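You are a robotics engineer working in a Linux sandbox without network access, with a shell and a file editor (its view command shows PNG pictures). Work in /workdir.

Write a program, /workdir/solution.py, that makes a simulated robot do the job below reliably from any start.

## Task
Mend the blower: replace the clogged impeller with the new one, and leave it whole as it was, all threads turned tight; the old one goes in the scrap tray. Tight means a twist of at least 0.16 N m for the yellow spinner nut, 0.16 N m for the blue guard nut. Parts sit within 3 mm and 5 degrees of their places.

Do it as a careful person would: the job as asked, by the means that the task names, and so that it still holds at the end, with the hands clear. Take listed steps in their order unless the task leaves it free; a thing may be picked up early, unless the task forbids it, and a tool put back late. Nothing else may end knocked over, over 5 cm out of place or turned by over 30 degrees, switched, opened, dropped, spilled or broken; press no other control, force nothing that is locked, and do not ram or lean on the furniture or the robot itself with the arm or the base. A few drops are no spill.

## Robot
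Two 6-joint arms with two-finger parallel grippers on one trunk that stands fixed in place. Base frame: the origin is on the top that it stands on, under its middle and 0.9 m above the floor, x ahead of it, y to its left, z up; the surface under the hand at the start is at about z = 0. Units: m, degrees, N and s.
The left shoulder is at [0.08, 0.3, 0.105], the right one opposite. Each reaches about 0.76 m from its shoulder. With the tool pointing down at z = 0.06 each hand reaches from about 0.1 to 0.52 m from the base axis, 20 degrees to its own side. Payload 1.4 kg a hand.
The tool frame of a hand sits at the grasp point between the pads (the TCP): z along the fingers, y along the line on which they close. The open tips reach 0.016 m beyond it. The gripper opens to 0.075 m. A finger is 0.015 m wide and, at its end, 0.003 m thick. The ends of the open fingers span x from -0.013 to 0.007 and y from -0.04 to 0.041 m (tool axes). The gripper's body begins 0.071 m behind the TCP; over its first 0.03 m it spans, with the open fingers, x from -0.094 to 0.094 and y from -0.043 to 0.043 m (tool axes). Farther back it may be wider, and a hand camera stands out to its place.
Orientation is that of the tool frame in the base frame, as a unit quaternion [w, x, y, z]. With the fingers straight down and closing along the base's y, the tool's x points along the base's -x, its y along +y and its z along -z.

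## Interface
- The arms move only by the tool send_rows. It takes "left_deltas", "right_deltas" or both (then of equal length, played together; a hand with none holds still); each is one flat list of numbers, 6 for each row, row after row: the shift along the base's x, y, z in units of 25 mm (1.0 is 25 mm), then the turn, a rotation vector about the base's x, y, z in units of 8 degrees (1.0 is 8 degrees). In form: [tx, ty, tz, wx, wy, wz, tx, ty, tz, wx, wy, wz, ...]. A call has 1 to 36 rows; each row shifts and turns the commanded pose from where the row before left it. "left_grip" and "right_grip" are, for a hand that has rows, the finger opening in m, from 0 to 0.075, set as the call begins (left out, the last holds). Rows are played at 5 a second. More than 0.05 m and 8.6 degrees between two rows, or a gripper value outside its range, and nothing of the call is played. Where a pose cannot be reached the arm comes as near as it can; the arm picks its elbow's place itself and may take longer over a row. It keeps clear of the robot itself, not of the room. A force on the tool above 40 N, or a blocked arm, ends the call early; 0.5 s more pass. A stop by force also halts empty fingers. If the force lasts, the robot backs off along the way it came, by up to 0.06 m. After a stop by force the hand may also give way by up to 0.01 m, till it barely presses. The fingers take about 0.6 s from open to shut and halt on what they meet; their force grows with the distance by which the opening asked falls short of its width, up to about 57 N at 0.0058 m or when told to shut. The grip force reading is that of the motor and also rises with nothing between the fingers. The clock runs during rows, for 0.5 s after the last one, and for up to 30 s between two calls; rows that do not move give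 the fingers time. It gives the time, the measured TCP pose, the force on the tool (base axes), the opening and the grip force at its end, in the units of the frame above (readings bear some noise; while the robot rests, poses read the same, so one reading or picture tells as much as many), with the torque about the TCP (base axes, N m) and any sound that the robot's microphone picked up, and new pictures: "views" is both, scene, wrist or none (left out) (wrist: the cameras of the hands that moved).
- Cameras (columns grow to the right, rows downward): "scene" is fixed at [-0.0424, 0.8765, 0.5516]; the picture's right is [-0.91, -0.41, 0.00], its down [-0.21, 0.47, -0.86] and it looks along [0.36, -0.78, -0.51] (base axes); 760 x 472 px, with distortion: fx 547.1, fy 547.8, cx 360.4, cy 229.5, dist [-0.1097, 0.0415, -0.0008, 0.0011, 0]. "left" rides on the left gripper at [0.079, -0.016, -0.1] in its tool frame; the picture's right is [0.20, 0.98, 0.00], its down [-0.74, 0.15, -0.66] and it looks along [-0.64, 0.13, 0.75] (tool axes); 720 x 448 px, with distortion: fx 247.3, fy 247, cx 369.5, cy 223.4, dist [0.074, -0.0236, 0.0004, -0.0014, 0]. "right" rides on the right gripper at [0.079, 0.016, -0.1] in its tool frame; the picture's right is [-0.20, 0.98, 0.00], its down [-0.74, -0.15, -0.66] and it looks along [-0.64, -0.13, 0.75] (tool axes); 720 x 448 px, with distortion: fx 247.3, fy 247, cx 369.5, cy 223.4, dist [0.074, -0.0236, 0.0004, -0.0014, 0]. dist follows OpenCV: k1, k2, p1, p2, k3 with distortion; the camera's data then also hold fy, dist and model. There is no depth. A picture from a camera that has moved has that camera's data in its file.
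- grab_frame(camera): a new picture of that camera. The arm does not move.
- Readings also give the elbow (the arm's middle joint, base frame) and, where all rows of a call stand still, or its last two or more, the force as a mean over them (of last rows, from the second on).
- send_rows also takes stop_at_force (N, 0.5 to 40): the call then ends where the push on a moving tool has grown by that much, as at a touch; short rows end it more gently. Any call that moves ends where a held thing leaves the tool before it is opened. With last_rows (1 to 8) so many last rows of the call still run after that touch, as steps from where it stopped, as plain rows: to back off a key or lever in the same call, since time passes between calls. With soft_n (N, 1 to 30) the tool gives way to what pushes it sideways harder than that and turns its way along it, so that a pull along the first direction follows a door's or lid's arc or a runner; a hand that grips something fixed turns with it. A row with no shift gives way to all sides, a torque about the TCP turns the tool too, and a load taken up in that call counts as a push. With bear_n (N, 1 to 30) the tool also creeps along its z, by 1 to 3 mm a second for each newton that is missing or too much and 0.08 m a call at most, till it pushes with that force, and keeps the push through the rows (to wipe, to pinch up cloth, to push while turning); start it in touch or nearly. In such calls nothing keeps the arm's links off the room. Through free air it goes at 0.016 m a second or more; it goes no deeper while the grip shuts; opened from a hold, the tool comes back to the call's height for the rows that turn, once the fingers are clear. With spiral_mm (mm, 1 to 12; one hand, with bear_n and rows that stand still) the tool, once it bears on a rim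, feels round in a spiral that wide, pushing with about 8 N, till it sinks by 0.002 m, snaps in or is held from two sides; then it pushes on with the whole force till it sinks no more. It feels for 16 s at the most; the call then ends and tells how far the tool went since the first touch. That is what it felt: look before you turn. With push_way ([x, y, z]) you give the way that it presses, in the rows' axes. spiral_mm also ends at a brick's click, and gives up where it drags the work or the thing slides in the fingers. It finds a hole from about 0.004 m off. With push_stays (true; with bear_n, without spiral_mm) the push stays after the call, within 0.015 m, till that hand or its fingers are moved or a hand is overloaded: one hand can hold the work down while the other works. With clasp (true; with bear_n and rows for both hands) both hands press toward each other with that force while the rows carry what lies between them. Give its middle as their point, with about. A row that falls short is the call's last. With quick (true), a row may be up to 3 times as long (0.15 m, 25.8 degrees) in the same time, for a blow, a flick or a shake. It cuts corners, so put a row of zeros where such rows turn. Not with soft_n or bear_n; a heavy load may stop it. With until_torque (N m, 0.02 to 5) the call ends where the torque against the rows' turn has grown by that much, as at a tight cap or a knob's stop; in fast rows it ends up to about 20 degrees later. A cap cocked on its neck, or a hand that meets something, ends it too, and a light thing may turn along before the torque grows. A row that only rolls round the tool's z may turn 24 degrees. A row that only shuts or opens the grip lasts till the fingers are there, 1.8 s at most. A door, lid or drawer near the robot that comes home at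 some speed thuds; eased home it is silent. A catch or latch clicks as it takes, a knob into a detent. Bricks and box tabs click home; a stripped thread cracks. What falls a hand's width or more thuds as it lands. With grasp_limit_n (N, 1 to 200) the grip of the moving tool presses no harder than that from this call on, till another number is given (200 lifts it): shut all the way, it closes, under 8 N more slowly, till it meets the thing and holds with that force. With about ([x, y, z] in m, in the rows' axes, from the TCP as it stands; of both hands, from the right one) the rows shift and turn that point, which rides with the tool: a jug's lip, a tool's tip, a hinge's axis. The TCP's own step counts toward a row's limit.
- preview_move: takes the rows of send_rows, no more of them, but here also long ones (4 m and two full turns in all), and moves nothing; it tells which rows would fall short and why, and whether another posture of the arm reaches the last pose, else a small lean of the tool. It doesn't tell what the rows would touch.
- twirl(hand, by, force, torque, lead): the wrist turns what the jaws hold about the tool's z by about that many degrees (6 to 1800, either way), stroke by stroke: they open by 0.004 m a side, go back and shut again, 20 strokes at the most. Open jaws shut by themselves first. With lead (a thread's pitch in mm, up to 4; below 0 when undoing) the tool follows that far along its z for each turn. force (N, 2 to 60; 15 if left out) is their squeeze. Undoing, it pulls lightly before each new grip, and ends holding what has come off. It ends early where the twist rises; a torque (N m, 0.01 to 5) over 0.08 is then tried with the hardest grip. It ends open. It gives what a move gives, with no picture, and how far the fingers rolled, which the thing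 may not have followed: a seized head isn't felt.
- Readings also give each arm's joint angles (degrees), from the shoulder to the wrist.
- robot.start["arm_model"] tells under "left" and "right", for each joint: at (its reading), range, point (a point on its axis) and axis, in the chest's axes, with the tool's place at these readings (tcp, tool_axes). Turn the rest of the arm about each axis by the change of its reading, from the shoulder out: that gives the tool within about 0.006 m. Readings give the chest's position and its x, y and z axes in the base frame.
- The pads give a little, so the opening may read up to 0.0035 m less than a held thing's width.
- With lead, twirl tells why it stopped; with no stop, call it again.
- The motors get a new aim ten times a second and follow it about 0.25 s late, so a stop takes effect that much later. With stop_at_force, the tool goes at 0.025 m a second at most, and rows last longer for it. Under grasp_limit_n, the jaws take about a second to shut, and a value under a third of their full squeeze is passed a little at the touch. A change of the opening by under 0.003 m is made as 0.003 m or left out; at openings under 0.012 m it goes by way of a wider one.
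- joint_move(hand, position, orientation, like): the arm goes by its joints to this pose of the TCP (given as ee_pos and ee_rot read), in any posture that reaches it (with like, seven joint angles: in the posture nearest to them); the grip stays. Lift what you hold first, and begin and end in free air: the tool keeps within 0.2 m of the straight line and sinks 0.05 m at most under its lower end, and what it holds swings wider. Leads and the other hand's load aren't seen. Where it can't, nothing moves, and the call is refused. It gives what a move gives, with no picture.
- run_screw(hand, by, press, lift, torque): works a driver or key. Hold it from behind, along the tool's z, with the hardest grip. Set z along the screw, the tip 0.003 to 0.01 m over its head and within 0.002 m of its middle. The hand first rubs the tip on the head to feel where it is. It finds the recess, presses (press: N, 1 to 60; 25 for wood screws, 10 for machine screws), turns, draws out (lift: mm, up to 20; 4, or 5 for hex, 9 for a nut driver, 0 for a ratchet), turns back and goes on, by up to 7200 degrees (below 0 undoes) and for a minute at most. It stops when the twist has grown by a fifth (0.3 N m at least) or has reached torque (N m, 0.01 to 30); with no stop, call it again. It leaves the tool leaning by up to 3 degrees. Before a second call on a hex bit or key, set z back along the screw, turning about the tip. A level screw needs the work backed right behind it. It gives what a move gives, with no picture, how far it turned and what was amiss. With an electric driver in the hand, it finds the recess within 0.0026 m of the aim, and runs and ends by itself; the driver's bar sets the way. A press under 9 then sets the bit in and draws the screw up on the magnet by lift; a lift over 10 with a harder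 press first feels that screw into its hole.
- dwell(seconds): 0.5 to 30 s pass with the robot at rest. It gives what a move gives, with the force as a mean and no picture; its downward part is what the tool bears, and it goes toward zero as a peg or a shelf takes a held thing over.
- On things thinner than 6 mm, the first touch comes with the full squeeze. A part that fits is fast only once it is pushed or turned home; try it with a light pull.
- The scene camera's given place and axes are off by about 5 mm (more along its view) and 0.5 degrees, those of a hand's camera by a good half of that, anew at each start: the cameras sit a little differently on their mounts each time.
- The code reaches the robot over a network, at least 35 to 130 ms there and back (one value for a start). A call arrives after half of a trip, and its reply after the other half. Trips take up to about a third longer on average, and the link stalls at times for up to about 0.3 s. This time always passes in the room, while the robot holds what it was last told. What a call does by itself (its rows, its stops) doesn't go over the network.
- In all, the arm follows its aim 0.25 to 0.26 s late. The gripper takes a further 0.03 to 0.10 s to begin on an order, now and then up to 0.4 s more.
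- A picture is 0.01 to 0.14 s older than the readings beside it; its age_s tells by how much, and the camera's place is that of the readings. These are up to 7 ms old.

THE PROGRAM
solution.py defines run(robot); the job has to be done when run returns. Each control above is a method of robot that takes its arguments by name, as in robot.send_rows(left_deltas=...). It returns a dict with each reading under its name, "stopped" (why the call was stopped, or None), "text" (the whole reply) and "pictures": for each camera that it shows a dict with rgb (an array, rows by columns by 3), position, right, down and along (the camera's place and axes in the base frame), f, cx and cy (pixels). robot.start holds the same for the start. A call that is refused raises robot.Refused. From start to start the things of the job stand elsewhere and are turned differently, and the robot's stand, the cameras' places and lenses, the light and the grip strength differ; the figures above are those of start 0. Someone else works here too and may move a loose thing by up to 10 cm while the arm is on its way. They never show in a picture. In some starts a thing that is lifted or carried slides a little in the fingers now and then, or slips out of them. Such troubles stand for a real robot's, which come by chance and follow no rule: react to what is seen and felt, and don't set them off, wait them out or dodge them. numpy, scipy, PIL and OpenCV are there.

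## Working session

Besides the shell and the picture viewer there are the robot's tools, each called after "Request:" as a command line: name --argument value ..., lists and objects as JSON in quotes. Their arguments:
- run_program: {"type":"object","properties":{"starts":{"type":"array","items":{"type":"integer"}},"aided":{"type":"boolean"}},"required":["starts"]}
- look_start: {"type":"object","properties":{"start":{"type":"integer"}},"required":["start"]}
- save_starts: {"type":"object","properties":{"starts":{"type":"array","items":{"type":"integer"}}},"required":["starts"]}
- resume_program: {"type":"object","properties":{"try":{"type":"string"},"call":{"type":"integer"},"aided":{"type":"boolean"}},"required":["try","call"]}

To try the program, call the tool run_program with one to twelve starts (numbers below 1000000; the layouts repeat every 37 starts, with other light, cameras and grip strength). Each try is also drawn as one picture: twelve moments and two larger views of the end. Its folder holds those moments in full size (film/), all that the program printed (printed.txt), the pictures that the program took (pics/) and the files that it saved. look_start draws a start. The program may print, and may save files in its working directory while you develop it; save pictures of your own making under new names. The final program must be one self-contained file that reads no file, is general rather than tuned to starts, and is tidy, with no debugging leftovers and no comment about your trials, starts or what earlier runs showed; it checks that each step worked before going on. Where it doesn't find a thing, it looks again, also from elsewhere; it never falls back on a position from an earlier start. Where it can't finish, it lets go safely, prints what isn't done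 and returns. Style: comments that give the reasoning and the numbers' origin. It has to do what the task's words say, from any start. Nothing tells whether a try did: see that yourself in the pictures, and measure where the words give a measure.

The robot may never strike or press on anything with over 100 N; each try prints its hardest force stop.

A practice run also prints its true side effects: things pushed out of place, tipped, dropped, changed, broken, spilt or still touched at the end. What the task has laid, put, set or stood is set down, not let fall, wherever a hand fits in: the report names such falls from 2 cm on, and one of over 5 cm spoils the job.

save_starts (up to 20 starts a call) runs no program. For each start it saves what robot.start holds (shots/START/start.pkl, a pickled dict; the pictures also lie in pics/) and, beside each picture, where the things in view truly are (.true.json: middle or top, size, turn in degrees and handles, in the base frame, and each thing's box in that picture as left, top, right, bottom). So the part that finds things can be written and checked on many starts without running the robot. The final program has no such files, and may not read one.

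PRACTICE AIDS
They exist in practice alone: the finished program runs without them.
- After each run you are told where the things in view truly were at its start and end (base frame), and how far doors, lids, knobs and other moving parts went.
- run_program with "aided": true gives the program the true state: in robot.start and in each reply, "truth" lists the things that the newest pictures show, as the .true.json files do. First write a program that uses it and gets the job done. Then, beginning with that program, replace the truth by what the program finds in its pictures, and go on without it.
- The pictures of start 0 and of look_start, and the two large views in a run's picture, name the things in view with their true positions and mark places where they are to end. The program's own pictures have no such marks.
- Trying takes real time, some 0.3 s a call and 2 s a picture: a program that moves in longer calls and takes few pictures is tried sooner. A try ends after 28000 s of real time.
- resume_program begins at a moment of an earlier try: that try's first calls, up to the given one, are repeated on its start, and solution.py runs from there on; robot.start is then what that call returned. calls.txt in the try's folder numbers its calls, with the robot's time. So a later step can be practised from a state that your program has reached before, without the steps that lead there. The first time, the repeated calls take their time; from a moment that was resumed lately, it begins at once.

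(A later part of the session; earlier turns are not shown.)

View /workdir/runs/038_start465/film.png

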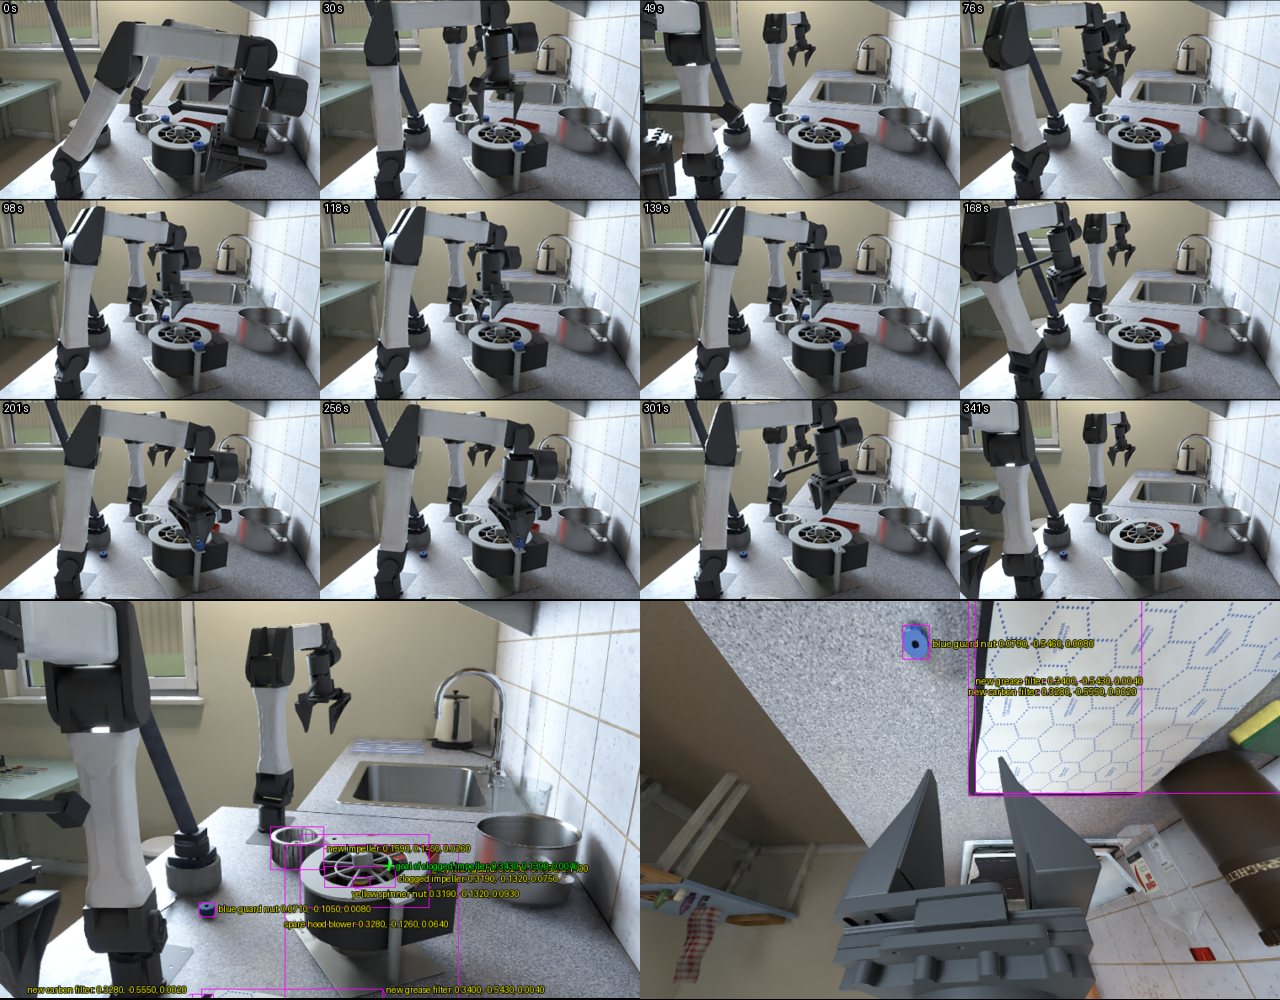

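```bash
cd /workdir; md5sum solution.py dev/bak6/final_038.py; wc -l solution.py; cat runs/038_start465/printed.txt
```

```text
45b14eed9d8d1b65754542d0517ecd80  solution.py
45b14eed9d8d1b65754542d0517ecd80  dev/bak6/final_038.py
1972 solution.py
Done: find the blower
Done: find the new impeller and the scrap tray
Done: take off the first guard nut
Done: take off the second guard nut
Setback: there is no room on the counter for the guard
Setback: there is no room on the counter for the guard
Setback: there is no room on the counter for the guard
Setback: there is no room on the counter for the guard
Setback: there is no room on the counter for the guard
Setback: there is no room on the counter for the guard
Setback: there is no room on the counter for the guard
Setback: there is no room on the counter for the guard
Not done: take off the guard; take off the spinner nut; put the clogged impeller in the scrap tray; fit the new impeller; screw the spinner nut on tight; fit the guard; screw the first guard nut on tight; screw the second guard nut on tight; take the hands clear
```

```bash
cd /workdir/dev; cat p4_job.py
```

```text
# ---------------------------------------------------------------- the job

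class Thing:
    def __init__(self, name, model, footprint, colour=None, symmetry=0):
        self.name, self.model, self.colour = name, model, colour
        self.footprint = np.array(footprint)    # discs (x, y, radius) that it covers
        self.symmetry = symmetry                # the least turn that leaves it looking the same; 0 if round
        self.place = None
        self.fitted = False                     # it is on the blower
        self.astray = False                     # it fell, and may lie anywhere and any way up


class Part(Thing):
    """A thing with a seat on the blower. It is gripped on its axis, `height` above its underside."""

    def __init__(self, seat, entry, height, width, *thing, **looks):
        super().__init__(*thing, **looks)
        self.seat, self.height, self.width = seat, height, width
        self.yaw = 0.               # its heading when it was last in the hand
        self.tried = []             # grips that have failed since it fell
        self.axis = np.zeros(3)     # the way that a nut pointed when it was last tipped over by hand
        self.phantoms = []          # places at which it seemed to lie, but did not on a closer look
        self.entry = entry          # height of its underside where it meets the stud or shaft
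        self.rise = 0.              # how far a nut stands above its seat, or would if it fell on its thread

    def lose(self):
        self.astray, self.fitted, self.place, self.axis = True, False, None, np.zeros(3)


def hand_points():
    """The hand's underside in the grip's frame: body, camera, wrist, and the fingers' slanted backs."""
    x, y = np.meshgrid(np.linspace(-.094, .1, 20), np.linspace(-.045, .045, 10))
    camera = [np.linspace((.1, -.03, z), (.1, .03, z), 5) for z in (-.1, -.125)]
    wrist = [circle(.045, z, 20) for z in np.arange(-.1, -.24, -.02)]
    backs = [np.linspace((-.03, side, -.02), (-.06, side, -.052), 5) for side in (-.024, .024)]
    return np.vstack([np.c_[x.ravel(), y.ravel(), np.full(x.size, -.079)], *camera, *wrist, *backs])


HAND = hand_points()
TRUNK = np.vstack([circle(.05, .06, 30), circle(.043, .11, 30), circle(.025, .3, 16) - [.02, 0, 0]])      # base, block and pole
OPEN = .042         # leaves 8 mm beside a nut, knob or hub, and still fits into the impeller
NO_LIMIT = 200      # the grasp limit that lifts any earlier one
TRAY_FLOOR = .004
REACH = .55         # from an arm's foot, at the counter's height
THREAD = .006       # a nut comes off after six turns
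TWIST = .4          # N m as read: the 0.16 asked for, twice over, and 0.05 for the wrist's friction
ROLL = 38           # the most that the hand can lean with its fingers on the counter
# Later tries at a stud go round it, in case the pictures mislead: first along the camera's view, where they are least sure.
OFFSETS = [(0, 0), (0, 0), (.0013, 0), (-.0013, 0), (0, .001), (0, -.001)]


def grasp(part, lean):
    """The grip in the part's frame."""
    return downward((0, 0, part.height), 0, lean)


def groove_grip(way):
    """The grip, in an impeller's frame, on a nut that lies `way` from its axis between the hub and the blades.

    With a lean of 4 degrees the fingers' fronts and slanted backs both pass the rim by 2 mm or more.
    """
    return level(0, 0, np.degrees(np.arctan2(way[1], way[0]))) @ downward((.025, 0, .018), 180, -4)


def pointing(nut):
    """The heading of the axis of a nut that lies on its side."""
    return np.degrees(np.arctan2(nut[1, 2], nut[0, 2]))


def levelled(place, z):
    return level(*place[:2, 3], heading(place), z)


class Job:
    def __init__(self, robot):
        self.arms = [Arm(robot, 'left'), Arm(robot, 'right')]
        self.failures = Setback, robot.Refused
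        self.survey = Survey(self.arms)
        self.bare = np.zeros(GRID.shape[:2], bool)
        # Places that come last for setting things down: behind the arms, where the hand meets the robot's
        # body or the counter ends, and later also any that has been tried before.
        self.shunned = 3. * (GRID[..., 0] < np.where(np.abs(GRID[..., 1]) < .3, .07, -.02))
        self.blower = Thing('blower', HOUSING, [(0, 0, .115), (.05, .06, .06)], symmetry=360)
        self.tray = Thing('scrap tray', TRAY, [(0, 0, .1)])
        nut, wheel = (.0135, .024), (.030, .024)
        self.blue = [Part(level(x, 0, 0, .1205), STUD_TOP, *nut, 'blue nut', NUT, [(0, 0, .013)], 'blue') for x in (-STUD, STUD)]
        self.yellow = Part(level(0, 0, 0, FLOOR + HUB), SHAFT_TOP, *nut, 'yellow nut', NUT, [(0, 0, .013)], 'yellow')
        self.guard = Part(level(0, 0, 0, RIM), STUD_TOP, .017, .026, 'guard', GUARD,
                          [(0, 0, .087), (-STUD, 0, .014), (STUD, 0, .014)], symmetry=180)
        self.old = Part(level(0, 0, 0, FLOOR), SHAFT_TOP, *wheel, 'clogged impeller', IMPELLER, [(0, 0, .052)], 'brown')
        self.new = Part(level(0, 0, 0, FLOOR), SHAFT_TOP, *wheel, 'new impeller', IMPELLER, [(0, 0, .052)])
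        self.parts = [*self.blue, self.guard, self.yellow, self.old, self.new]
        for part in self.parts:
            part.fitted = part is not self.new
        self.guard_spot = None      # kept free for the guard, which needs most room
        self.guard_yaw = None       # the way round that it came off
        self.anchor = None          # where the blower stood when the work on a nut began

    # ------------------------------------------------------------ seeing

    def seat(self, part):
        return self.survey.where(Survey.BLOWER) @ lifted(part.seat, part.rise)

    def place(self, thing):
        return self.seat(thing) if thing.fitted else thing.place

    def model(self, thing):
        if thing is not self.blower:
            return thing.model
        closed = self.guard.fitted
        shown = [p for p in self.parts if p.fitted and (p.seat[2, 3] >= RIM) == closed]
        model = np.vstack([OUTLET if closed else HOUSING] + [placed(p.model, lifted(p.seat, p.rise)) for p in shown])
        return model[model[:, 2] > FLOOR + HUB + .001]      # a nut hides the hub

    def guesses(self, thing, z):
        """Rough places for a thing that stands at the height z."""
        pic, eye = self.arm.look(), self.arm.camera()
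        if thing.model is NUT:
            found = nut_matches(pic, eye, thing.colour, z + .01)
        else:
            found = shape_matches(pic, eye, self.model(thing), z, np.arange(0, thing.symmetry + 1, 30))
        return [level(x, y, yaw, z) for x, y, yaw in found]

    def spot(self, thing):
        """Where in the present picture the thing stands, if it is there at all, and how well it shows."""
        arm, survey, model = self.arm, self.survey, self.model(thing)
        pic, eye = arm.look(), arm.camera()
        if thing is self.tray:
            *place, score = tray_match(pic, eye)
            return (level(*place), score) if score > .2 else (None, 0)
        best = None, 0
        for guess in self.guesses(thing, 0.):
            survey.expect(Survey.LOOSE, guess, .01, 8 * bool(thing.symmetry), .003)
            *_, T, S = survey.predict(arm, Survey.LOOSE)
            T, _, share, met = fit_view(pic, model, T, S, 30 if thing.symmetry else 8)
            for _ in range(2 * bool(thing.symmetry)):       # the rings have given its middle; now try every turn
                T = best_turn(pic, model, T, thing.symmetry)
                T, _, share, met = fit_view(pic, model, T, spread(.005, 2), 26 * (share < .5))
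            if share > .6 and met > max(best[1], len(model) / 8) and self.is_it(thing, eye @ inv(T)):
                best = eye @ inv(T), met
                if share > .75:
                    break
        return best

    def likeness(self, nut, z):
        """Tries poses of a nut that lies at the height z; if that is inside an impeller, hub and rim hide a part of it."""
        pic, eye = self.arm.look(), self.arm.camera()
        for place in self.place(self.old), self.place(self.new):
            if place is not None and z < place[2, 3] + HUB - .005:
                for body in band(.0428, .0518, .0518) + [drum(.012, HUB)]:
                    pic.hide(apply(place, body), eye, 1)
        return nut_likeness(pic, eye, nut.colour)

    def spot_astray(self, part):
        """The pose of a part that fell, a nut any way up, and how well it shows."""
        pic, eye, fits = self.arm.look(), self.arm.camera(), []
        # Counter, top, housing's floor and hub, each with the span of its distances from the shaft.
        floors = [(0., .07, np.inf), (RIM + .004, 0, .125), (FLOOR, 0, .085), (FLOOR + HUB, 0, part.footprint[0, 2] / 2)]
        for z, near, far in floors[:2] if self.guard.fitted else floors:
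            guesses = [guess for guess in self.guesses(part, z) if near <= norm(gap(guess, self.blower.place)[:2]) < far
                       and min(norm(guess[:2, 3] - arm.foot) for arm in self.arms) < REACH
                       and all(norm(gap(guess, phantom)[:3]) > .03 for phantom in part.phantoms)]
            if part.model is NUT and guesses:
                likeness = self.likeness(part, z)
                lies = [lie for guess in guesses for lie in nut_lies(guess, eye)]
                for lie in sorted(lies, key=likeness)[-6:]:
                    place, (score, shown) = climb(likeness, lie)
                    if score > .35:     # a true fit gives 0.5 to 0.9; few things lie aslant, and a collar may be hidden
                        likely = place[:3, 2] @ part.axis - abs(np.sin(np.radians(2 * tilt(place))))
                        fits.append((place, score + .08 * likely, shown))
            for guess in guesses if part.model is not NUT else []:
                place = fit_pose(pic, part.model, guess, eye, [.006, .006, .015], [10, 10, 5], 30)[0]
                if part.symmetry:
                    place = same_way(eye @ inv(best_turn(pic, part.model, inv(place) @ eye, part.symmetry)), part.yaw)
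                place, share, met = fit_pose(pic, part.model, place, eye, .002, 3)
                if share > .5 and met * share > len(part.model) / 14:
                    fits.append((place, met * share, 1))
        place, score, shown = max((fit for fit in fits if self.is_it(part, fit[0])), key=lambda fit: fit[1], default=(None, 0, 0))
        return place, score * shown ** 2

    def follow(self, part):
        """Corrects the place of a fallen part as the hand closes in; False if it is no longer there.

        A leaning hand sees a nut at a flat angle, which tells little of its distance or of how it lies.
        So the nut is only shifted across the line of sight, and only if it is in plain view.
        """
        if part.model is not NUT:
            return self.watch(part)
        likeness = self.likeness(part, apply(part.place, NUT[:, :3])[:, 2].min())
        sight = part.place[:3, 3] - self.arm.camera()[:3, 3]
        place, (score, _) = climb(likeness, part.place, sight, (2, 2, 2, 1, 1, .5, .5, .25))
        hidden = likeness(part.place)[1] < .6
        part.place = place if score > .4 and not hidden else part.place
        return score > .1 or hidden

    def is_it(self, thing, place):
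        """Tells a part from its twin: impellers by their colour, blue nuts by where the other one is."""
        if thing.model is IMPELLER:
            pic = self.arm.look()
            u = pic.project(apply(place, circle(.047, .052, 40)), self.arm.camera())
            u = u[pic.shows(u)].astype(int)
            return len(u) > 0 and (np.median(tint(pic, 'brown')[u[:, 1], u[:, 0]]) > .5) == (thing.colour == 'brown')
        twins = [self.place(p) for p in self.blue if p is not thing and thing in self.blue]
        middle = apply(place, (0, 0, .01))
        return all(twin is None or aside(apply(twin, (0, 0, .01)), middle, self.arm.camera()) > .02 for twin in twins)

    def watch(self, thing):
        """Updates a thing's place from the present picture; False if it isn't in it."""
        arm, survey, thing = self.arm, self.survey, self.blower if thing.fitted else thing
        slot = Survey.BLOWER if thing is self.blower else Survey.LOOSE
        # Away from the blower the arm's sag falsifies heights by some millimetres. A large part shows by how
        # much; a nut is too small for that and keeps the height that was felt when it was set down.
        height = 0. if thing is self.blower else .0005 if thing.model is NUT else .003
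        if thing is self.tray or thing.astray:
            place, _ = self.spot_astray(thing) if thing.astray else self.spot(thing)
            thing.place = thing.place if place is None else place
            return place is not None
        if thing.place is not None:
            if thing is self.blower:
                survey.loosen(slot, .001, .4)       # it stands loose and shifts under the work
            else:
                survey.expect(slot, thing.place, .005, 3, height)
            if survey.observe(arm, self.model(thing), slot, 20) is not None:
                thing.place = survey.where(slot)
                return True
        place, _ = self.spot(thing)
        if place is None:
            return False
        if thing.symmetry and thing.place is not None:      # one view may not tell its ends apart
            place = same_way(place, heading(thing.place))
        # A felt height is false if it was the hand that touched something, so the counter's level is tried too.
        for z in [0.] if thing.place is None else [thing.place[2, 3], 0.]:
            survey.expect(slot, levelled(place, z), .03, 4, height)
            if survey.observe(arm, self.model(thing), slot, start=inv(place) @ arm.camera()) is not None:
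                thing.place = survey.where(slot)
                return True
        if thing is self.blower and thing.place is not None:
            survey.expect(slot, thing.place, .003, 1)
        return False

    def review(self):
        """Places the blower anew in a clear view. It is so light that a nut which comes tight may turn it."""
        arm, survey, model = self.arm, self.survey, self.model(self.blower)
        arm.travel(arm.facing(arm.over(self.blower.place)), still=1, look=True)
        survey.loosen(Survey.BLOWER, .003, 5)
        *_, T, S = survey.predict(arm, Survey.BLOWER)
        best = max((fit_view(arm.look(), model, level(0, 0, a) @ T, S, 30) for a in range(-12, 13, 4)), key=lambda fit: fit[3])
        if survey.observe(arm, model, Survey.BLOWER, start=best[0]) is None:
            self.search(self.blower)
        self.blower.place = survey.where(Survey.BLOWER)

    def lookouts(self, arm):
        """Poses that between them show all that the arm can reach: bearing and turn, both counted outward."""
        out = np.sign(arm.foot[1])
        for bearing, turn in (-20, -70), (10, 80), (65, 80), (70, -80), (-55, -35), (-20, 70), (-55, -90), (115, -80):
            p = apply(level(*arm.foot, out * bearing), (.28, 0, TRAVEL))
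< truncated lines 260-795 >
...centres on the nut again."""
        arm = self.arm
        arm.load = None
        self.stroke(nut, hold, end, shut=False, wait=2, look=True)
        # Rows add up with a small creep; in free air the hand shows where the command has really got to.
        arm.sent = frame(.3 * gap(arm.tcp, arm.sent)[:3]) @ arm.sent
        self.watch(self.blower)
        T = turned(self.axle(nut), end) @ hold
        miss = norm(gap(T, arm.pose())[:3])
        if miss > .01:
            raise Setback('the blower has been moved')
        if miss > .0014:
            arm.aim = arm.solve(T, -8., arm.aim)
            arm.settle(.0014, 2)

    def is_free(self, nut):
        """Tries a light pull. A nut that is still on its thread takes the blower along, which shows in the pictures."""
        arm, model = self.arm, self.model(self.blower)
        model = model[np.hypot(*(model[:, :2] - nut.seat[:2, 3]).T) > .0135]
        eye = inv(GRIP) @ arm.lens()

        def seen(grip):     # the grip in the blower's frame
            T0, J = jacobian(lambda x: nudge(grip, x) @ eye, np.zeros(6), [1e-5] * 3 + [.01] * 3)
            cov = J @ spread([.001, .001, .003], [1., 1., .5]) @ J.T + spread(.0001, .03)
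            return fit_view(arm.look(), model, T0, cov)[0] @ inv(eye)

        arm.look()
        T, low = arm.pose(arm.aim), seen(inv(self.survey.where(Survey.BLOWER)) @ arm.pose())
        T[2, 3] = arm.pose()[2, 3]
        for pull in .002, .004, .006, .008:
            arm.line(lifted(T, pull), still=1, look=True)
            risen = seen(lifted(low, pull / 3))[2, 3] - low[2, 3]
            if risen > .0025:
                return True
            if risen < .001 and arm.force[2] < -6:
                break
        arm.line(T)
        return False

    def unscrew(self, nut):
        """Turns a nut off and lifts it. It is tried before each release near the end, as a free nut would fall."""
        arm = self.arm
        hold = grasp(nut, self.nut_lean(nut))
        first, last = self.sweep(nut, hold)
        self.approach(nut, lambda place: turned(place, first) @ hold)
        self.anchor = self.blower.place
        end = last if nut.rise < THREAD else first      # a nut that only lies on its thread is tried at once
        while nut.rise < 2 * THREAD:
            self.stroke(nut, hold, end, wait=2, look=bool(nut.rise > THREAD - .001))
            self.holding(nut)
            if nut.rise > THREAD - .0004 and self.is_free(nut):
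                # Up, and back to the middle of the swing, where the arm has most room to rise.
                T = arm.eased(lifted(turned(self.seat(nut), (first + last) / 2), .016) @ hold)
                nut.fitted, nut.place, nut.rise = False, None, THREAD
                arm.line(T, still=1, look=True)
                return self.see_held()
            self.regrip(nut, hold, first)
            end = last
        raise Setback(f'the {nut.name} does not come off')

    def start_thread(self, nut):
        """Presses the held nut lightly on its thread, turns it as far as the wrist goes and tries whether it holds."""
        arm = self.arm
        for offset in OFFSETS:
            first, last = self.sweep(nut, inv(arm.held))
            self.line_up(nut, lambda seat: last, offset)
            self.anchor = self.blower.place
            if not self.lower(nut.entry - .008):
                raise Setback(f'the {nut.name} missed its thread')
            self.watch(self.blower)
            self.see_held()
            # Pictures place the nut poorly along the line of sight. The height at which it touched, which
            # should be 2 mm below the tip, tells where on that line it is.
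            place = arm.pose() @ arm.held
            sight = place[:3, 3] - arm.camera()[:3, 3]
            shift = sight / sight[2] * np.clip(nut.entry - .002 - place[2, 3], -.004, .004)
            arm.held = arm.gripped = inv(arm.pose()) @ frame(shift) @ place
            nut.rise = (arm.pose(arm.aim) @ arm.held)[2, 3] - nut.seat[2, 3] + .001
            hold = inv(arm.held)
            self.stroke(nut, hold, last - 42, rate=7.)
            self.stroke(nut, hold, first, rate=15., look=True)
            nut.rise = THREAD - PITCH * (last - first) / 360
            if not self.is_free(nut):
                nut.fitted = True
                return
            nut.rise = THREAD
        self.park(nut)      # to see how it lies and grip it anew
        nut.astray = True
        raise Setback(f'the {nut.name} does not take its thread')

    def tighten(self, nut, hold, first):
        """Turns on in small steps; True once the twist has reached TWIST. It grows by about 0.01 N m a degree."""
        arm, twists = self.arm, [0.]
        for yaw in np.arange(self.yaw(arm.pose(), hold) - 4, first, -4):
            self.stroke(nut, hold, yaw, rate=7., still=1)
            twists.append(arm.moment[2])
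            if np.mean(twists[-2:]) > TWIST or np.sum(np.greater(twists, .7 * TWIST)) > 8:     # or the blower turns along
                return True
            if len(twists) > 6 and max(twists) < .15:       # it was only friction that stopped the stroke
                break
        return False

    # ------------------------------------------------------------ the steps; each can be begun again after a setback

    def get_bearings(self):
        """Finds the blower and learns the nearer arm's errors on it."""
        survey = self.survey
        for arm in self.arms:       # straight up first: the hands start as low as the blower's top
            arm.line(arm.raised(arm.pose()), still=1, look=True)
            survey.observe_fingers(arm)
        for arm in self.arms:
            self.use(arm)
            arm.travel(next(self.lookouts(arm)), still=1, look=True)
            survey.observe_fingers(arm)
            if self.watch(self.blower):
                break
        else:
            self.search(self.blower)
        arm = min(self.arms, key=lambda a: norm(a.foot - self.blower.place[:2, 3]))
        self.use(arm)
        self.rest(self.arms[arm is self.arms[0]])
        # Seen from all round, the guard shows up each joint's offset, and the outlet which end is which.
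        ends = np.zeros(2)
        for turn, shift in (-80, 0), (0, .04), (0, -.02), (80, 0):
            p = apply(turned(self.blower.place, arm.chain.bearing(self.blower.place[:3, 3])), (shift, 0, .185))
            arm.travel(arm.facing(p, turn * np.sign(arm.foot[1])), still=1, look=True)
            survey.observe_fingers(arm)
            if survey.observe(arm, self.model(self.blower), Survey.BLOWER, 30) is None and not self.watch(self.blower):
                self.search(self.blower)
            self.blower.place = survey.where(Survey.BLOWER)
            ends += [support(arm.look(), OUTLET, inv(self.blower.place @ level(0, 0, a)) @ arm.camera()) for a in (0, 180)]
        survey.x[Survey.BLOWER[2]] += 180 * ends.argmax()
        self.blower.place = survey.where(Survey.BLOWER)

    def look_round(self):
        """Finds the new impeller, the tray and room for the parts before anything is taken apart."""
        arm, shown = self.arm, {self.new: 0, self.tray: 0}
        for n, T in enumerate(list(self.lookouts(arm))[1:]):
            arm.travel(T, still=1, look=True)
            self.bare |= bare_counter(arm.look(), arm.camera())[0]
            for thing in shown:
                place, score = self.spot(thing)
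                if score > shown[thing]:
                    thing.place, shown[thing] = levelled(place, 0.), score
            if n >= 2:
                self.guard_spot = next(self.free_spots(self.guard, grasp(self.guard, 10)), None)
                if self.guard_spot is not None and shown[self.new] and shown[self.tray] > .4:
                    break
        for thing in shown:
            if thing.place is None:
                self.search(thing)

    def take_off(self, nut):
        if nut.fitted:
            self.unscrew(nut)
        if self.arm.load is nut:
            self.park(nut)

    def take_guard(self):
        arm, guard = self.arm, self.guard
        if guard.fitted:
            self.guard_yaw = heading(self.seat(guard))
            self.take(guard, next(self.leans(guard, (self.seat(guard), .025)), None))
        if arm.load is guard:
            self.park(guard)

    def scrap_old(self):
        arm, old = self.arm, self.old
        if arm.load is not old and self.is_scrapped(old):
            return
        if arm.load is not old:
            # If the tray is too far for a level impeller, the steepest lean comes nearest to that.
            leans = list(self.leans(old, (self.place(old), .05))) or [None]
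            level_there = [lean for lean in self.leans(old, (self.tray.place, 0.)) if lean >= 15 and lean in leans]
            self.take(old, level_there[0] if level_there else leans[-1])
        for within in .012, .012, .025, .025:       # the impeller may hide too much of it for two looks to agree closely
            before = self.tray.place
            yaw = next(self.yaws(before, inv(arm.held), 0), arm.chain.bearing(before[:3, 3]))
            arm.travel(arm.eased(lifted(turned(before, yaw), .06) @ inv(arm.held)), still=1, look=True)
            self.see_held()
            if not self.watch(self.tray):
                self.search(self.tray)
            elif norm(gap(self.tray.place, before)[:2]) < within:
                break
        else:
            raise Setback('the scrap tray cannot be made out')
        self.put_down(old, lifted(turned(self.tray.place, yaw), TRAY_FLOOR), TRAY_FLOOR)
        if not (self.watch(old) and self.is_scrapped(old)):
            old.astray = True       # a closer look will tell
            self.retrieve(old)
            if not self.is_scrapped(old):
                raise Setback('the clogged impeller did not stay in the tray')

    def fit_new(self):
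        arm, new = self.arm, self.new
        if not new.fitted:
            if arm.load is not new:
                self.take(new, next(self.leans(new, (new.place, .02), (self.seat(new), .05)), None))
            yaw = next(self.yaws(self.seat(new), inv(arm.held), .05), None)
            if yaw is None:
                self.park(new)
                raise Setback('the new impeller has to be gripped anew')
            self.slide_on(new, lambda seat: yaw)

    def fit_spinner(self):
        self.fit_new()      # once more, if it had to come out for the nut
        self.screw_on(self.yellow)

    def fit_guard(self):
        arm, guard = self.arm, self.guard

        def yaw(seat):      # it goes back the way round that it came off
            return heading(same_way(seat, self.guard_yaw))

        if not guard.fitted:
            if arm.load is not guard:
                self.review()       # the guard in the hand will hide the posts
                seat = same_way(self.seat(guard), self.guard_yaw)
                self.take(guard, next(self.leans(guard, (seat, .025), (guard.place, .02)), None),
                          lambda T: self.can(seat @ inv(guard.place) @ T))
            self.slide_on(guard, yaw)

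    def screw_on(self, nut):
        arm, lean = self.arm, self.nut_lean(nut)
        hold = grasp(nut, lean)
        if nut.fitted:
            self.approach(nut, lambda place: turned(place, self.sweep(nut, hold)[0]) @ hold)
            self.anchor = self.blower.place
        else:
            self.take(nut, lean)
            self.start_thread(nut)
        first, last = self.sweep(nut, hold)
        while nut.rise > -THREAD / 2:
            self.regrip(nut, hold, last)
            # A torque stop comes a quarter of a second late, so the last turns are slow.
            free = self.stroke(nut, hold, first, rate=7. if nut.rise < .0015 else 22., wait=2, until_torque=.1)
            self.holding(nut)
            if not free and self.tighten(nut, hold, first):
                break
        self.let_go()
        if not -THREAD / 2 < nut.rise < .002:       # it never came tight, or jammed on the way
            nut.lose()
            nut.rise = nut.rise if nut.rise > 0 else THREAD
            raise Setback(f'the {nut.name} did not run down its thread')
        nut.rise = 0.

    def steps(self):
        one, other = self.blue
        return [('find the blower', self.get_bearings),
                ('find the new impeller and the scrap tray', self.look_round),
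                ('take off the first guard nut', lambda: self.take_off(one)),
                ('take off the second guard nut', lambda: self.take_off(other)),
                ('take off the guard', self.take_guard),
                ('take off the spinner nut', lambda: self.take_off(self.yellow)),
                ('put the clogged impeller in the scrap tray', self.scrap_old),
                ('fit the new impeller', self.fit_new),
                ('screw the spinner nut on tight', self.fit_spinner),
                ('fit the guard', self.fit_guard),
                ('screw the first guard nut on tight', lambda: self.screw_on(one)),
                ('screw the second guard nut on tight', lambda: self.screw_on(other)),
                ('take the hands clear', lambda: self.rest(self.arm))]

    def back_off(self):
        """After a setback: lets go of what is on the blower, keeps hold of anything else, and rises."""
        arm = self.arm
        if arm.load is None or arm.load.fitted:
            arm.load = None
            arm.send([], grip=OPEN, still=1, grasp_limit_n=NO_LIMIT)
        arm.line(arm.raised(arm.pose()), step=.02, still=1)
        if arm.miss()[0] > .006:        # short rows that the robot cannot follow are dropped without a word
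            arm.sent, arm.aim = arm.tcp, arm.q - arm.bias

    def attempt(self, step):
        """Does a step, going at it again after each setback; False if it can't be done."""
        for setbacks in range(7):
            try:
                if setbacks:
                    self.back_off()
                for part in sorted(self.parts, key=lambda part: part.model is NUT):     # a nut may lie in a larger part
                    if part.astray:
                        self.retrieve(part)
                step()
                return True
            except self.failures as why:
                print('Setback:', why)
        return False

    def give_up(self):
        """Sets down what the hand still has, on a free place or else right where it is, and takes the hand clear."""
        arm = self.arm
        for act in (self.back_off, lambda: arm.load and self.park(arm.load), lambda: arm.load and self.lower(-.01, .004),
                    lambda: arm.load and self.let_go(), lambda: self.rest(arm)):
            try:
                act()
            except self.failures as why:
                print('Setback:', why)


def run(robot):
    job = Job(robot)
    steps = job.steps()
    while steps and job.attempt(steps[0][1]):
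        print('Done:', steps.pop(0)[0])
    if steps:
        job.give_up()
        print('Not done:', '; '.join(what for what, _ in steps))
```

```bash
cd /workdir/dev; sed -n 255,530p p4_job.py
```

```text
    def lookouts(self, arm):
        """Poses that between them show all that the arm can reach: bearing and turn, both counted outward."""
        out = np.sign(arm.foot[1])
        for bearing, turn in (-20, -70), (10, 80), (65, 80), (70, -80), (-55, -35), (-20, 70), (-55, -90), (115, -80):
            p = apply(level(*arm.foot, out * bearing), (.28, 0, TRAVEL))
            yield arm.facing(p, out * turn)

    def rest(self, arm):
        arm.travel(arm.facing(apply(level(*arm.foot, 75 * np.sign(arm.foot[1])), (.26, 0, TRAVEL))))

    def use(self, arm):
        if arm is not self.arm:
            self.rest(self.arm)
            self.arm = arm

    def search(self, thing):
        """Looks for a thing: round the hand, round the blower, then from all round, with the other arm as well."""
        first = self.arm
        near = [first.pose()] + [self.blower.place] * (self.blower.place is not None)
        views = [(first, first.facing(first.over(T), turn)) for T in near for turn in (0, 80, -80)]
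        views += [(arm, T) for arm in sorted(self.arms, key=lambda a: a is not first) for T in self.lookouts(arm)]
        for arm, T in views:
            self.use(arm)
            arm.travel(T, grip=None if arm.load else OPEN, still=1, look=True)
            if self.watch(thing):
                return self.use(first)
        self.use(first)
        raise Setback(f'the {thing.name} is nowhere to be seen')

    def see_held(self):
        """Measures how the part lies in the fingers; it may have slid since the last look."""
        arm = self.arm
        pic, model, eye = arm.look(past_load=False), arm.load.model, inv(GRIP) @ arm.lens()
        # The pads fix it across their faces. Along them it is known as well as the aim was, unless its
        # weight has made it slide down or pivot.
        held, share, met = fit_pose(pic, model, arm.gripped, eye, [.002, .0006, .002], [.8, 1.5, 1])
        for search in (10, 30) if share < .62 else ():
            slid, *fit = fit_pose(pic, model, arm.gripped, eye, [.002, .0006, .005], [.8, 6, 1], search)
            if fit[0] > .62 and fit[1] > 1.25 * met:
                arm.gripped, held, (share, met) = slid, slid, fit
        if share > .55:
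            arm.held = held

    def is_seated(self, part, place):
        """Whether a part that is seen at `place` is on its shaft or studs."""
        seat = self.seat(part)
        off, askew = gap(place, seat)[:3], abs(wrap(heading(place) - heading(seat), 180)) * bool(part.symmetry)
        if part.model is NUT:       # its distance from the camera is only roughly known
            return tilt(place) < 8 and abs(off[2]) < .012 and aside(seat[:3, 3], place[:3, 3], self.arm.camera()) < .005
        if part is self.guard and ears_show(self.arm.look(), inv(seat) @ self.arm.camera()) < -12:
            return False
        return max(tilt(place), askew) < 8 and norm(off[:2]) < .004 and abs(off[2]) < .005

    def is_scrapped(self, part):
        """Whether it is the old impeller and stands in the tray, which has 0.025 m to spare on each side of it."""
        if part is not self.old or part.place is None:
            return False
        return np.abs((inv(self.tray.place) @ part.place)[:2, 3]).max() < .035 and part.place[2, 3] < .015

    # ------------------------------------------------------------ planning

    def things(self, but=None):
        return [t for t in [self.blower, self.tray, *self.parts] if t is not but and self.place(t) is not None]

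    def room(self, P, but):
        """How near the points P come to any known thing or to the robot, all taken as solid down to the counter."""
        tops = [apply(self.place(t), top_points(t.model)) for t in self.things(but)]
        tops = np.vstack(tops + [TRUNK] + [circle(.05, .2, 30) + [*arm.foot, 0] for arm in self.arms])
        return np.hypot(cdist(P[:, :2], tops[:, :2]), (P[:, 2:] - tops[:, 2]).clip(0)).min()

    def can(self, T, headroom=.02, clearance=.012):
        """Whether the hand can be at T, and above it, without touching anything."""
        arm, P = self.arm, apply(T, HAND)
        return (arm.solve(T, 4.) is not None and arm.solve(lifted(T, headroom)) is not None
                and P[:, 2].min() > .011 and self.room(P, arm.load) > clearance)

    def yaws(self, place, hold, headroom=.02, clearance=.012):
        """The yaws, handiest first, at which the hand can hold a part at `place`; `hold` is the grip in its frame."""
        ahead = self.arm.chain.bearing(place[:3, 3]) - heading(hold)
        for turn in 0, 20, -20, 40, -40, 60, -60, 80, -80, 100, -100:
            if self.can(turned(place, ahead + turn) @ hold, headroom, clearance):
                yield ahead + turn

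    def leans(self, part, *places):
        """The leans at which the part can be held at each of the places, which come with the headroom needed."""
        for lean in range(5, 41, 5):
            if all(next(self.yaws(place, grasp(part, lean), headroom), None) is not None for place, headroom in places):
                yield lean

    def sweep(self, nut, hold):
        """The yaws between which the hand can swing round a nut, up to the end of its thread."""
        place = self.survey.where(Survey.BLOWER) @ lifted(nut.seat, .01)
        ahead, ends = self.arm.chain.bearing(place[:3, 3]) - heading(hold), []
        for way in -6, 6:
            yaw, q = ahead, self.arm.solve(turned(place, ahead) @ hold, 4.)
            while q is not None and abs(yaw - ahead) < 130:
                q = self.arm.solve(turned(place, yaw + way) @ hold, 4., q)
                yaw += way * (q is not None)
            ends.append(yaw)
        return ends

    def nut_lean(self, nut):
        """The least lean that gives long strokes; far from the shoulder an upright hand has none."""
        return max(range(0, 26, 5), key=lambda lean: min(np.ptp(self.sweep(nut, grasp(nut, lean - 3))), 190) - .5 * lean)

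    def free_spots(self, part, *holds):
        """Places on the bare counter at which a part can be held in each of these ways, the handiest first."""
        covered = np.zeros(self.bare.shape, np.uint8)
        taken = [(t.footprint, self.place(t)) for t in self.things(part)]
        taken.append(([(0, 0, .06)] + [(*arm.foot, .06) for arm in self.arms], np.eye(4)))
        if self.guard_spot is not None and self.guard.fitted and part is not self.guard:
            taken.append((self.guard.footprint, self.guard_spot))
        for discs, place in taken:
            for x, y, r in discs:
                cv2.circle(covered, cell(apply(place, (x, y, 0))), int(r / CELL) + 2, 1, -1)
        room = depth(self.bare & (covered == 0))
        spare = room - part.footprint[0, 2] - (.025 if part.model is NUT else 0)        # room for the fingers
        reach = np.linalg.norm(GRID - self.arm.foot, axis=2)
        cost = np.linalg.norm(GRID - self.blower.place[:2, 3], axis=2) + 2 * np.abs(reach - .3) - 20 * spare.clip(None, .015)
        # The hand juts out beyond what it holds: keep it from any large patch that may be some tall thing.
        berth = depth(depth(~self.bare & (covered == 0)) < .025) - .025
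        outer = (GRID + .06 * (GRID - self.arm.foot) / reach[..., None] - GRID[0, 0]) / CELL
        cost += 6 * (.07 - cv2.remap(berth, outer.astype(np.float32), None, cv2.INTER_NEAREST)).clip(0, .05)
        cost = np.where((spare > -.004) & (reach > .2) & (reach < .45), cost + .3 * self.shunned, np.inf)[::3, ::3]
        spots = GRID[::3, ::3].reshape(-1, 2)[np.argsort(cost, axis=None)[:min(300, np.isfinite(cost).sum())]]
        for clearance in .03, .015:     # more than a grip needs, as the next one may be at another lean
            for spot in (level(*p) for p in spots):
                for place in (turned(spot, yaw) for yaw in self.yaws(spot, holds[0], .02, clearance)):
                    if (all(room[cell(apply(place, (x, y, 0)))[::-1]] > r - .004 for x, y, r in part.footprint[1:])
                            and all(self.can(place @ hold) for hold in holds[1:])):
                        yield place
                        break

    # ------------------------------------------------------------ handling

    def approach(self, part, choose):
        """Brings the open fingers round a part, by sight. choose(place) gives the pose to grip it in."""
        arm = self.arm
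        for _ in range(5):
            if self.place(part) is None:
                self.search(part)
            for height in .06, .022:        # the last look is late, as the part may be moved meanwhile
                before = self.place(part)
                arm.travel(arm.eased(lifted(choose(before), height)), grip=OPEN, still=1, look=True)
                if not self.watch(part):
                    self.search(part)
                    break
                now = self.place(part)
                if norm(gap(now, before)[:3]) > .012:
                    break
            else:
                T = choose(now)
                if norm(gap(T, arm.pose())[3:]) > 15:
                    arm.travel(arm.eased(lifted(T, .04)))
                if arm.line(T, step=.012):
                    return arm.settle()
                break
        part.astray = not part.fitted       # so it will be moved to a better place first
        raise Setback(f'the {part.name} could not be approached')

    def holding(self, part):
        """Notes that the shut fingers have the part."""
        arm, place = self.arm, self.place(part)
        held = inv(arm.pose()) @ (place if part.symmetry or part.astray else turned(place, heading(arm.pose())))
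        if abs(arm.width - (.015 if abs(held[1, 2]) > .7 else part.width)) > .005:      # 0.015: a nut by its faces
            part.lose()
            arm.send([], grip=OPEN, still=1)
            raise Setback(f'the fingers missed the {part.name}')
        held[1, 3] -= apply(held, (0, 0, .008))[1]      # the fingers centre it
        arm.load, arm.span, arm.gripped, arm.held = part, arm.width, held, held

    def grip_for(self, part, lean, suits=lambda T: True):
        """A function that gives, for the place of an upright part, the handiest grip at this lean."""
        def choose(place):
            for yaw in self.yaws(place, grasp(part, lean)) if lean is not None else []:
                if suits(turned(place, yaw) @ grasp(part, lean)):
                    return turned(place, yaw) @ grasp(part, lean)
            part.astray = not part.fitted
            raise Setback(f'there is no way to grip the {part.name}')

        return choose

    def pick(self, part):
        self.arm.send([], grip=0., still=1)
        self.holding(part)
        self.lift(part)

    def take(self, part, *how):
        """Picks an upright part up, unless the hand has it already."""
        if self.arm.load is not part:
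            self.approach(part, self.grip_for(part, *how))
            self.pick(part)

    def lift(self, part):
        """Draws the gripped part straight up until it is clear of the studs or the shaft."""
        arm = self.arm
        T, up = arm.pose(arm.aim), .025
        if self.place(part)[2, 3] > FLOOR / 2:
            for z in np.arange(.01, part.entry - part.seat[2, 3] + .01, .01):
                arm.line(arm.eased(lifted(T, z), 0.), step=.006, still=1)
                if arm.force[2] < -10:      # the blower weighs about 13 N and would come along
                    arm.line(T)
                    self.let_go()
                    raise Setback(f'the {part.name} does not come off')
            up = max(STUD_TOP + .008 - self.place(part)[2, 3], .02)
        part.fitted, part.place = False, None
        arm.line(arm.eased(lifted(T, up)), step=.015, still=1, look=True)
        self.see_held()

    def lower(self, bottom, step=.0015):
        """Lowers the held part, plumb, until it meets something or its origin is at `bottom`; True if it met."""
        arm = self.arm
        T, drift = arm.pose(arm.aim), np.zeros(6)
        while (arm.pose() @ arm.held)[2, 3] > bottom:
            T, before = lifted(T, -step), arm.pose()[2, 3]
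            if not arm.line(nudge(T, drift), still=1):
                return True
            # Joint friction alone reads as up to some 5 N, but then the hand still follows.
            stalled = before - arm.pose()[2, 3] < .6 * step
            if arm.force[2] > (6.5 if stalled else 10) or arm.pose()[2, 3] - T[2, 3] > .008:
                return True
            drift = np.clip(drift + .4 * gap(T, arm.pose()) * [1, 1, 0, 1, 1, 1], *np.outer([-1, 1], [.002] * 3 + [1.] * 3))
        return False

    def let_go(self):
        """Takes the pressure off, opens and rises out of the way."""
        arm = self.arm
        arm.load = None
        arm.catch_up()
        T = arm.pose(arm.aim)
        T[2, 3] = arm.pose()[2, 3]
        arm.line(T)
        arm.send([], grip=OPEN, still=1)
        arm.line(arm.eased(lifted(T, .02), 0.), step=.015)
        arm.line(arm.eased(lifted(T, .06)), still=1, look=True)

    def put_down(self, part, place, floor=0.):
        """Sets the held part down at `place`, on a surface at the height `floor`."""
        arm = self.arm
        arm.line(arm.eased(lifted(place, .01) @ inv(arm.held)), step=.015, stop_at_force=15)
        met = self.lower(place[2, 3] - .015, .002)
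        reached = arm.pose() @ arm.held
        # Far from where the arm's errors were learnt, heights are off by up to 0.016 m.
        if not met or apply(reached, np.vstack(solids(part.model)))[:, 2].min() > floor + .018:
            self.bare[np.linalg.norm(GRID - place[:2, 3], axis=2) < .02] = False
            raise Setback(f'the {part.name} did not come to rest where it should')
        part.place = reached if part.astray else levelled(reached, reached[2, 3] + .0005)      # the joints give a little
        self.let_go()

    def free_spot(self, part, *holds):
        """Brings the held part over a free place and makes sure that nothing has been put there."""
        arm = self.arm
        for tries_left in 2, 1, 0:
            place = next(self.free_spots(part, *holds), None)
            if place is None:
                break
            distance = np.linalg.norm(GRID - place[:2, 3], axis=2)
            self.shunned += distance < .05
            arm.travel(arm.raised(place @ holds[0]), still=1, look=True)
            bare, seen = bare_counter(arm.look(), arm.camera())
            under = distance < part.footprint[0, 2] + .01
            if (under & seen & ~bare).sum() < .4 * under.sum() or not tries_left:
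                return place
            self.bare &= ~(under & seen & ~bare)
        raise Setback(f'there is no room on the counter for the {part.name}')

    def park(self, part, *holds):
        arm = self.arm
        place = self.free_spot(part, inv(arm.held), *holds)
        arm.travel(arm.eased(lifted(place, .04) @ inv(arm.held)), still=1, look=True)
        self.see_held()
        part.astray, part.axis = False, np.zeros(3)
        self.put_down(part, place)
        self.watch(part)

    def line_up(self, part, yaw, offset):
```

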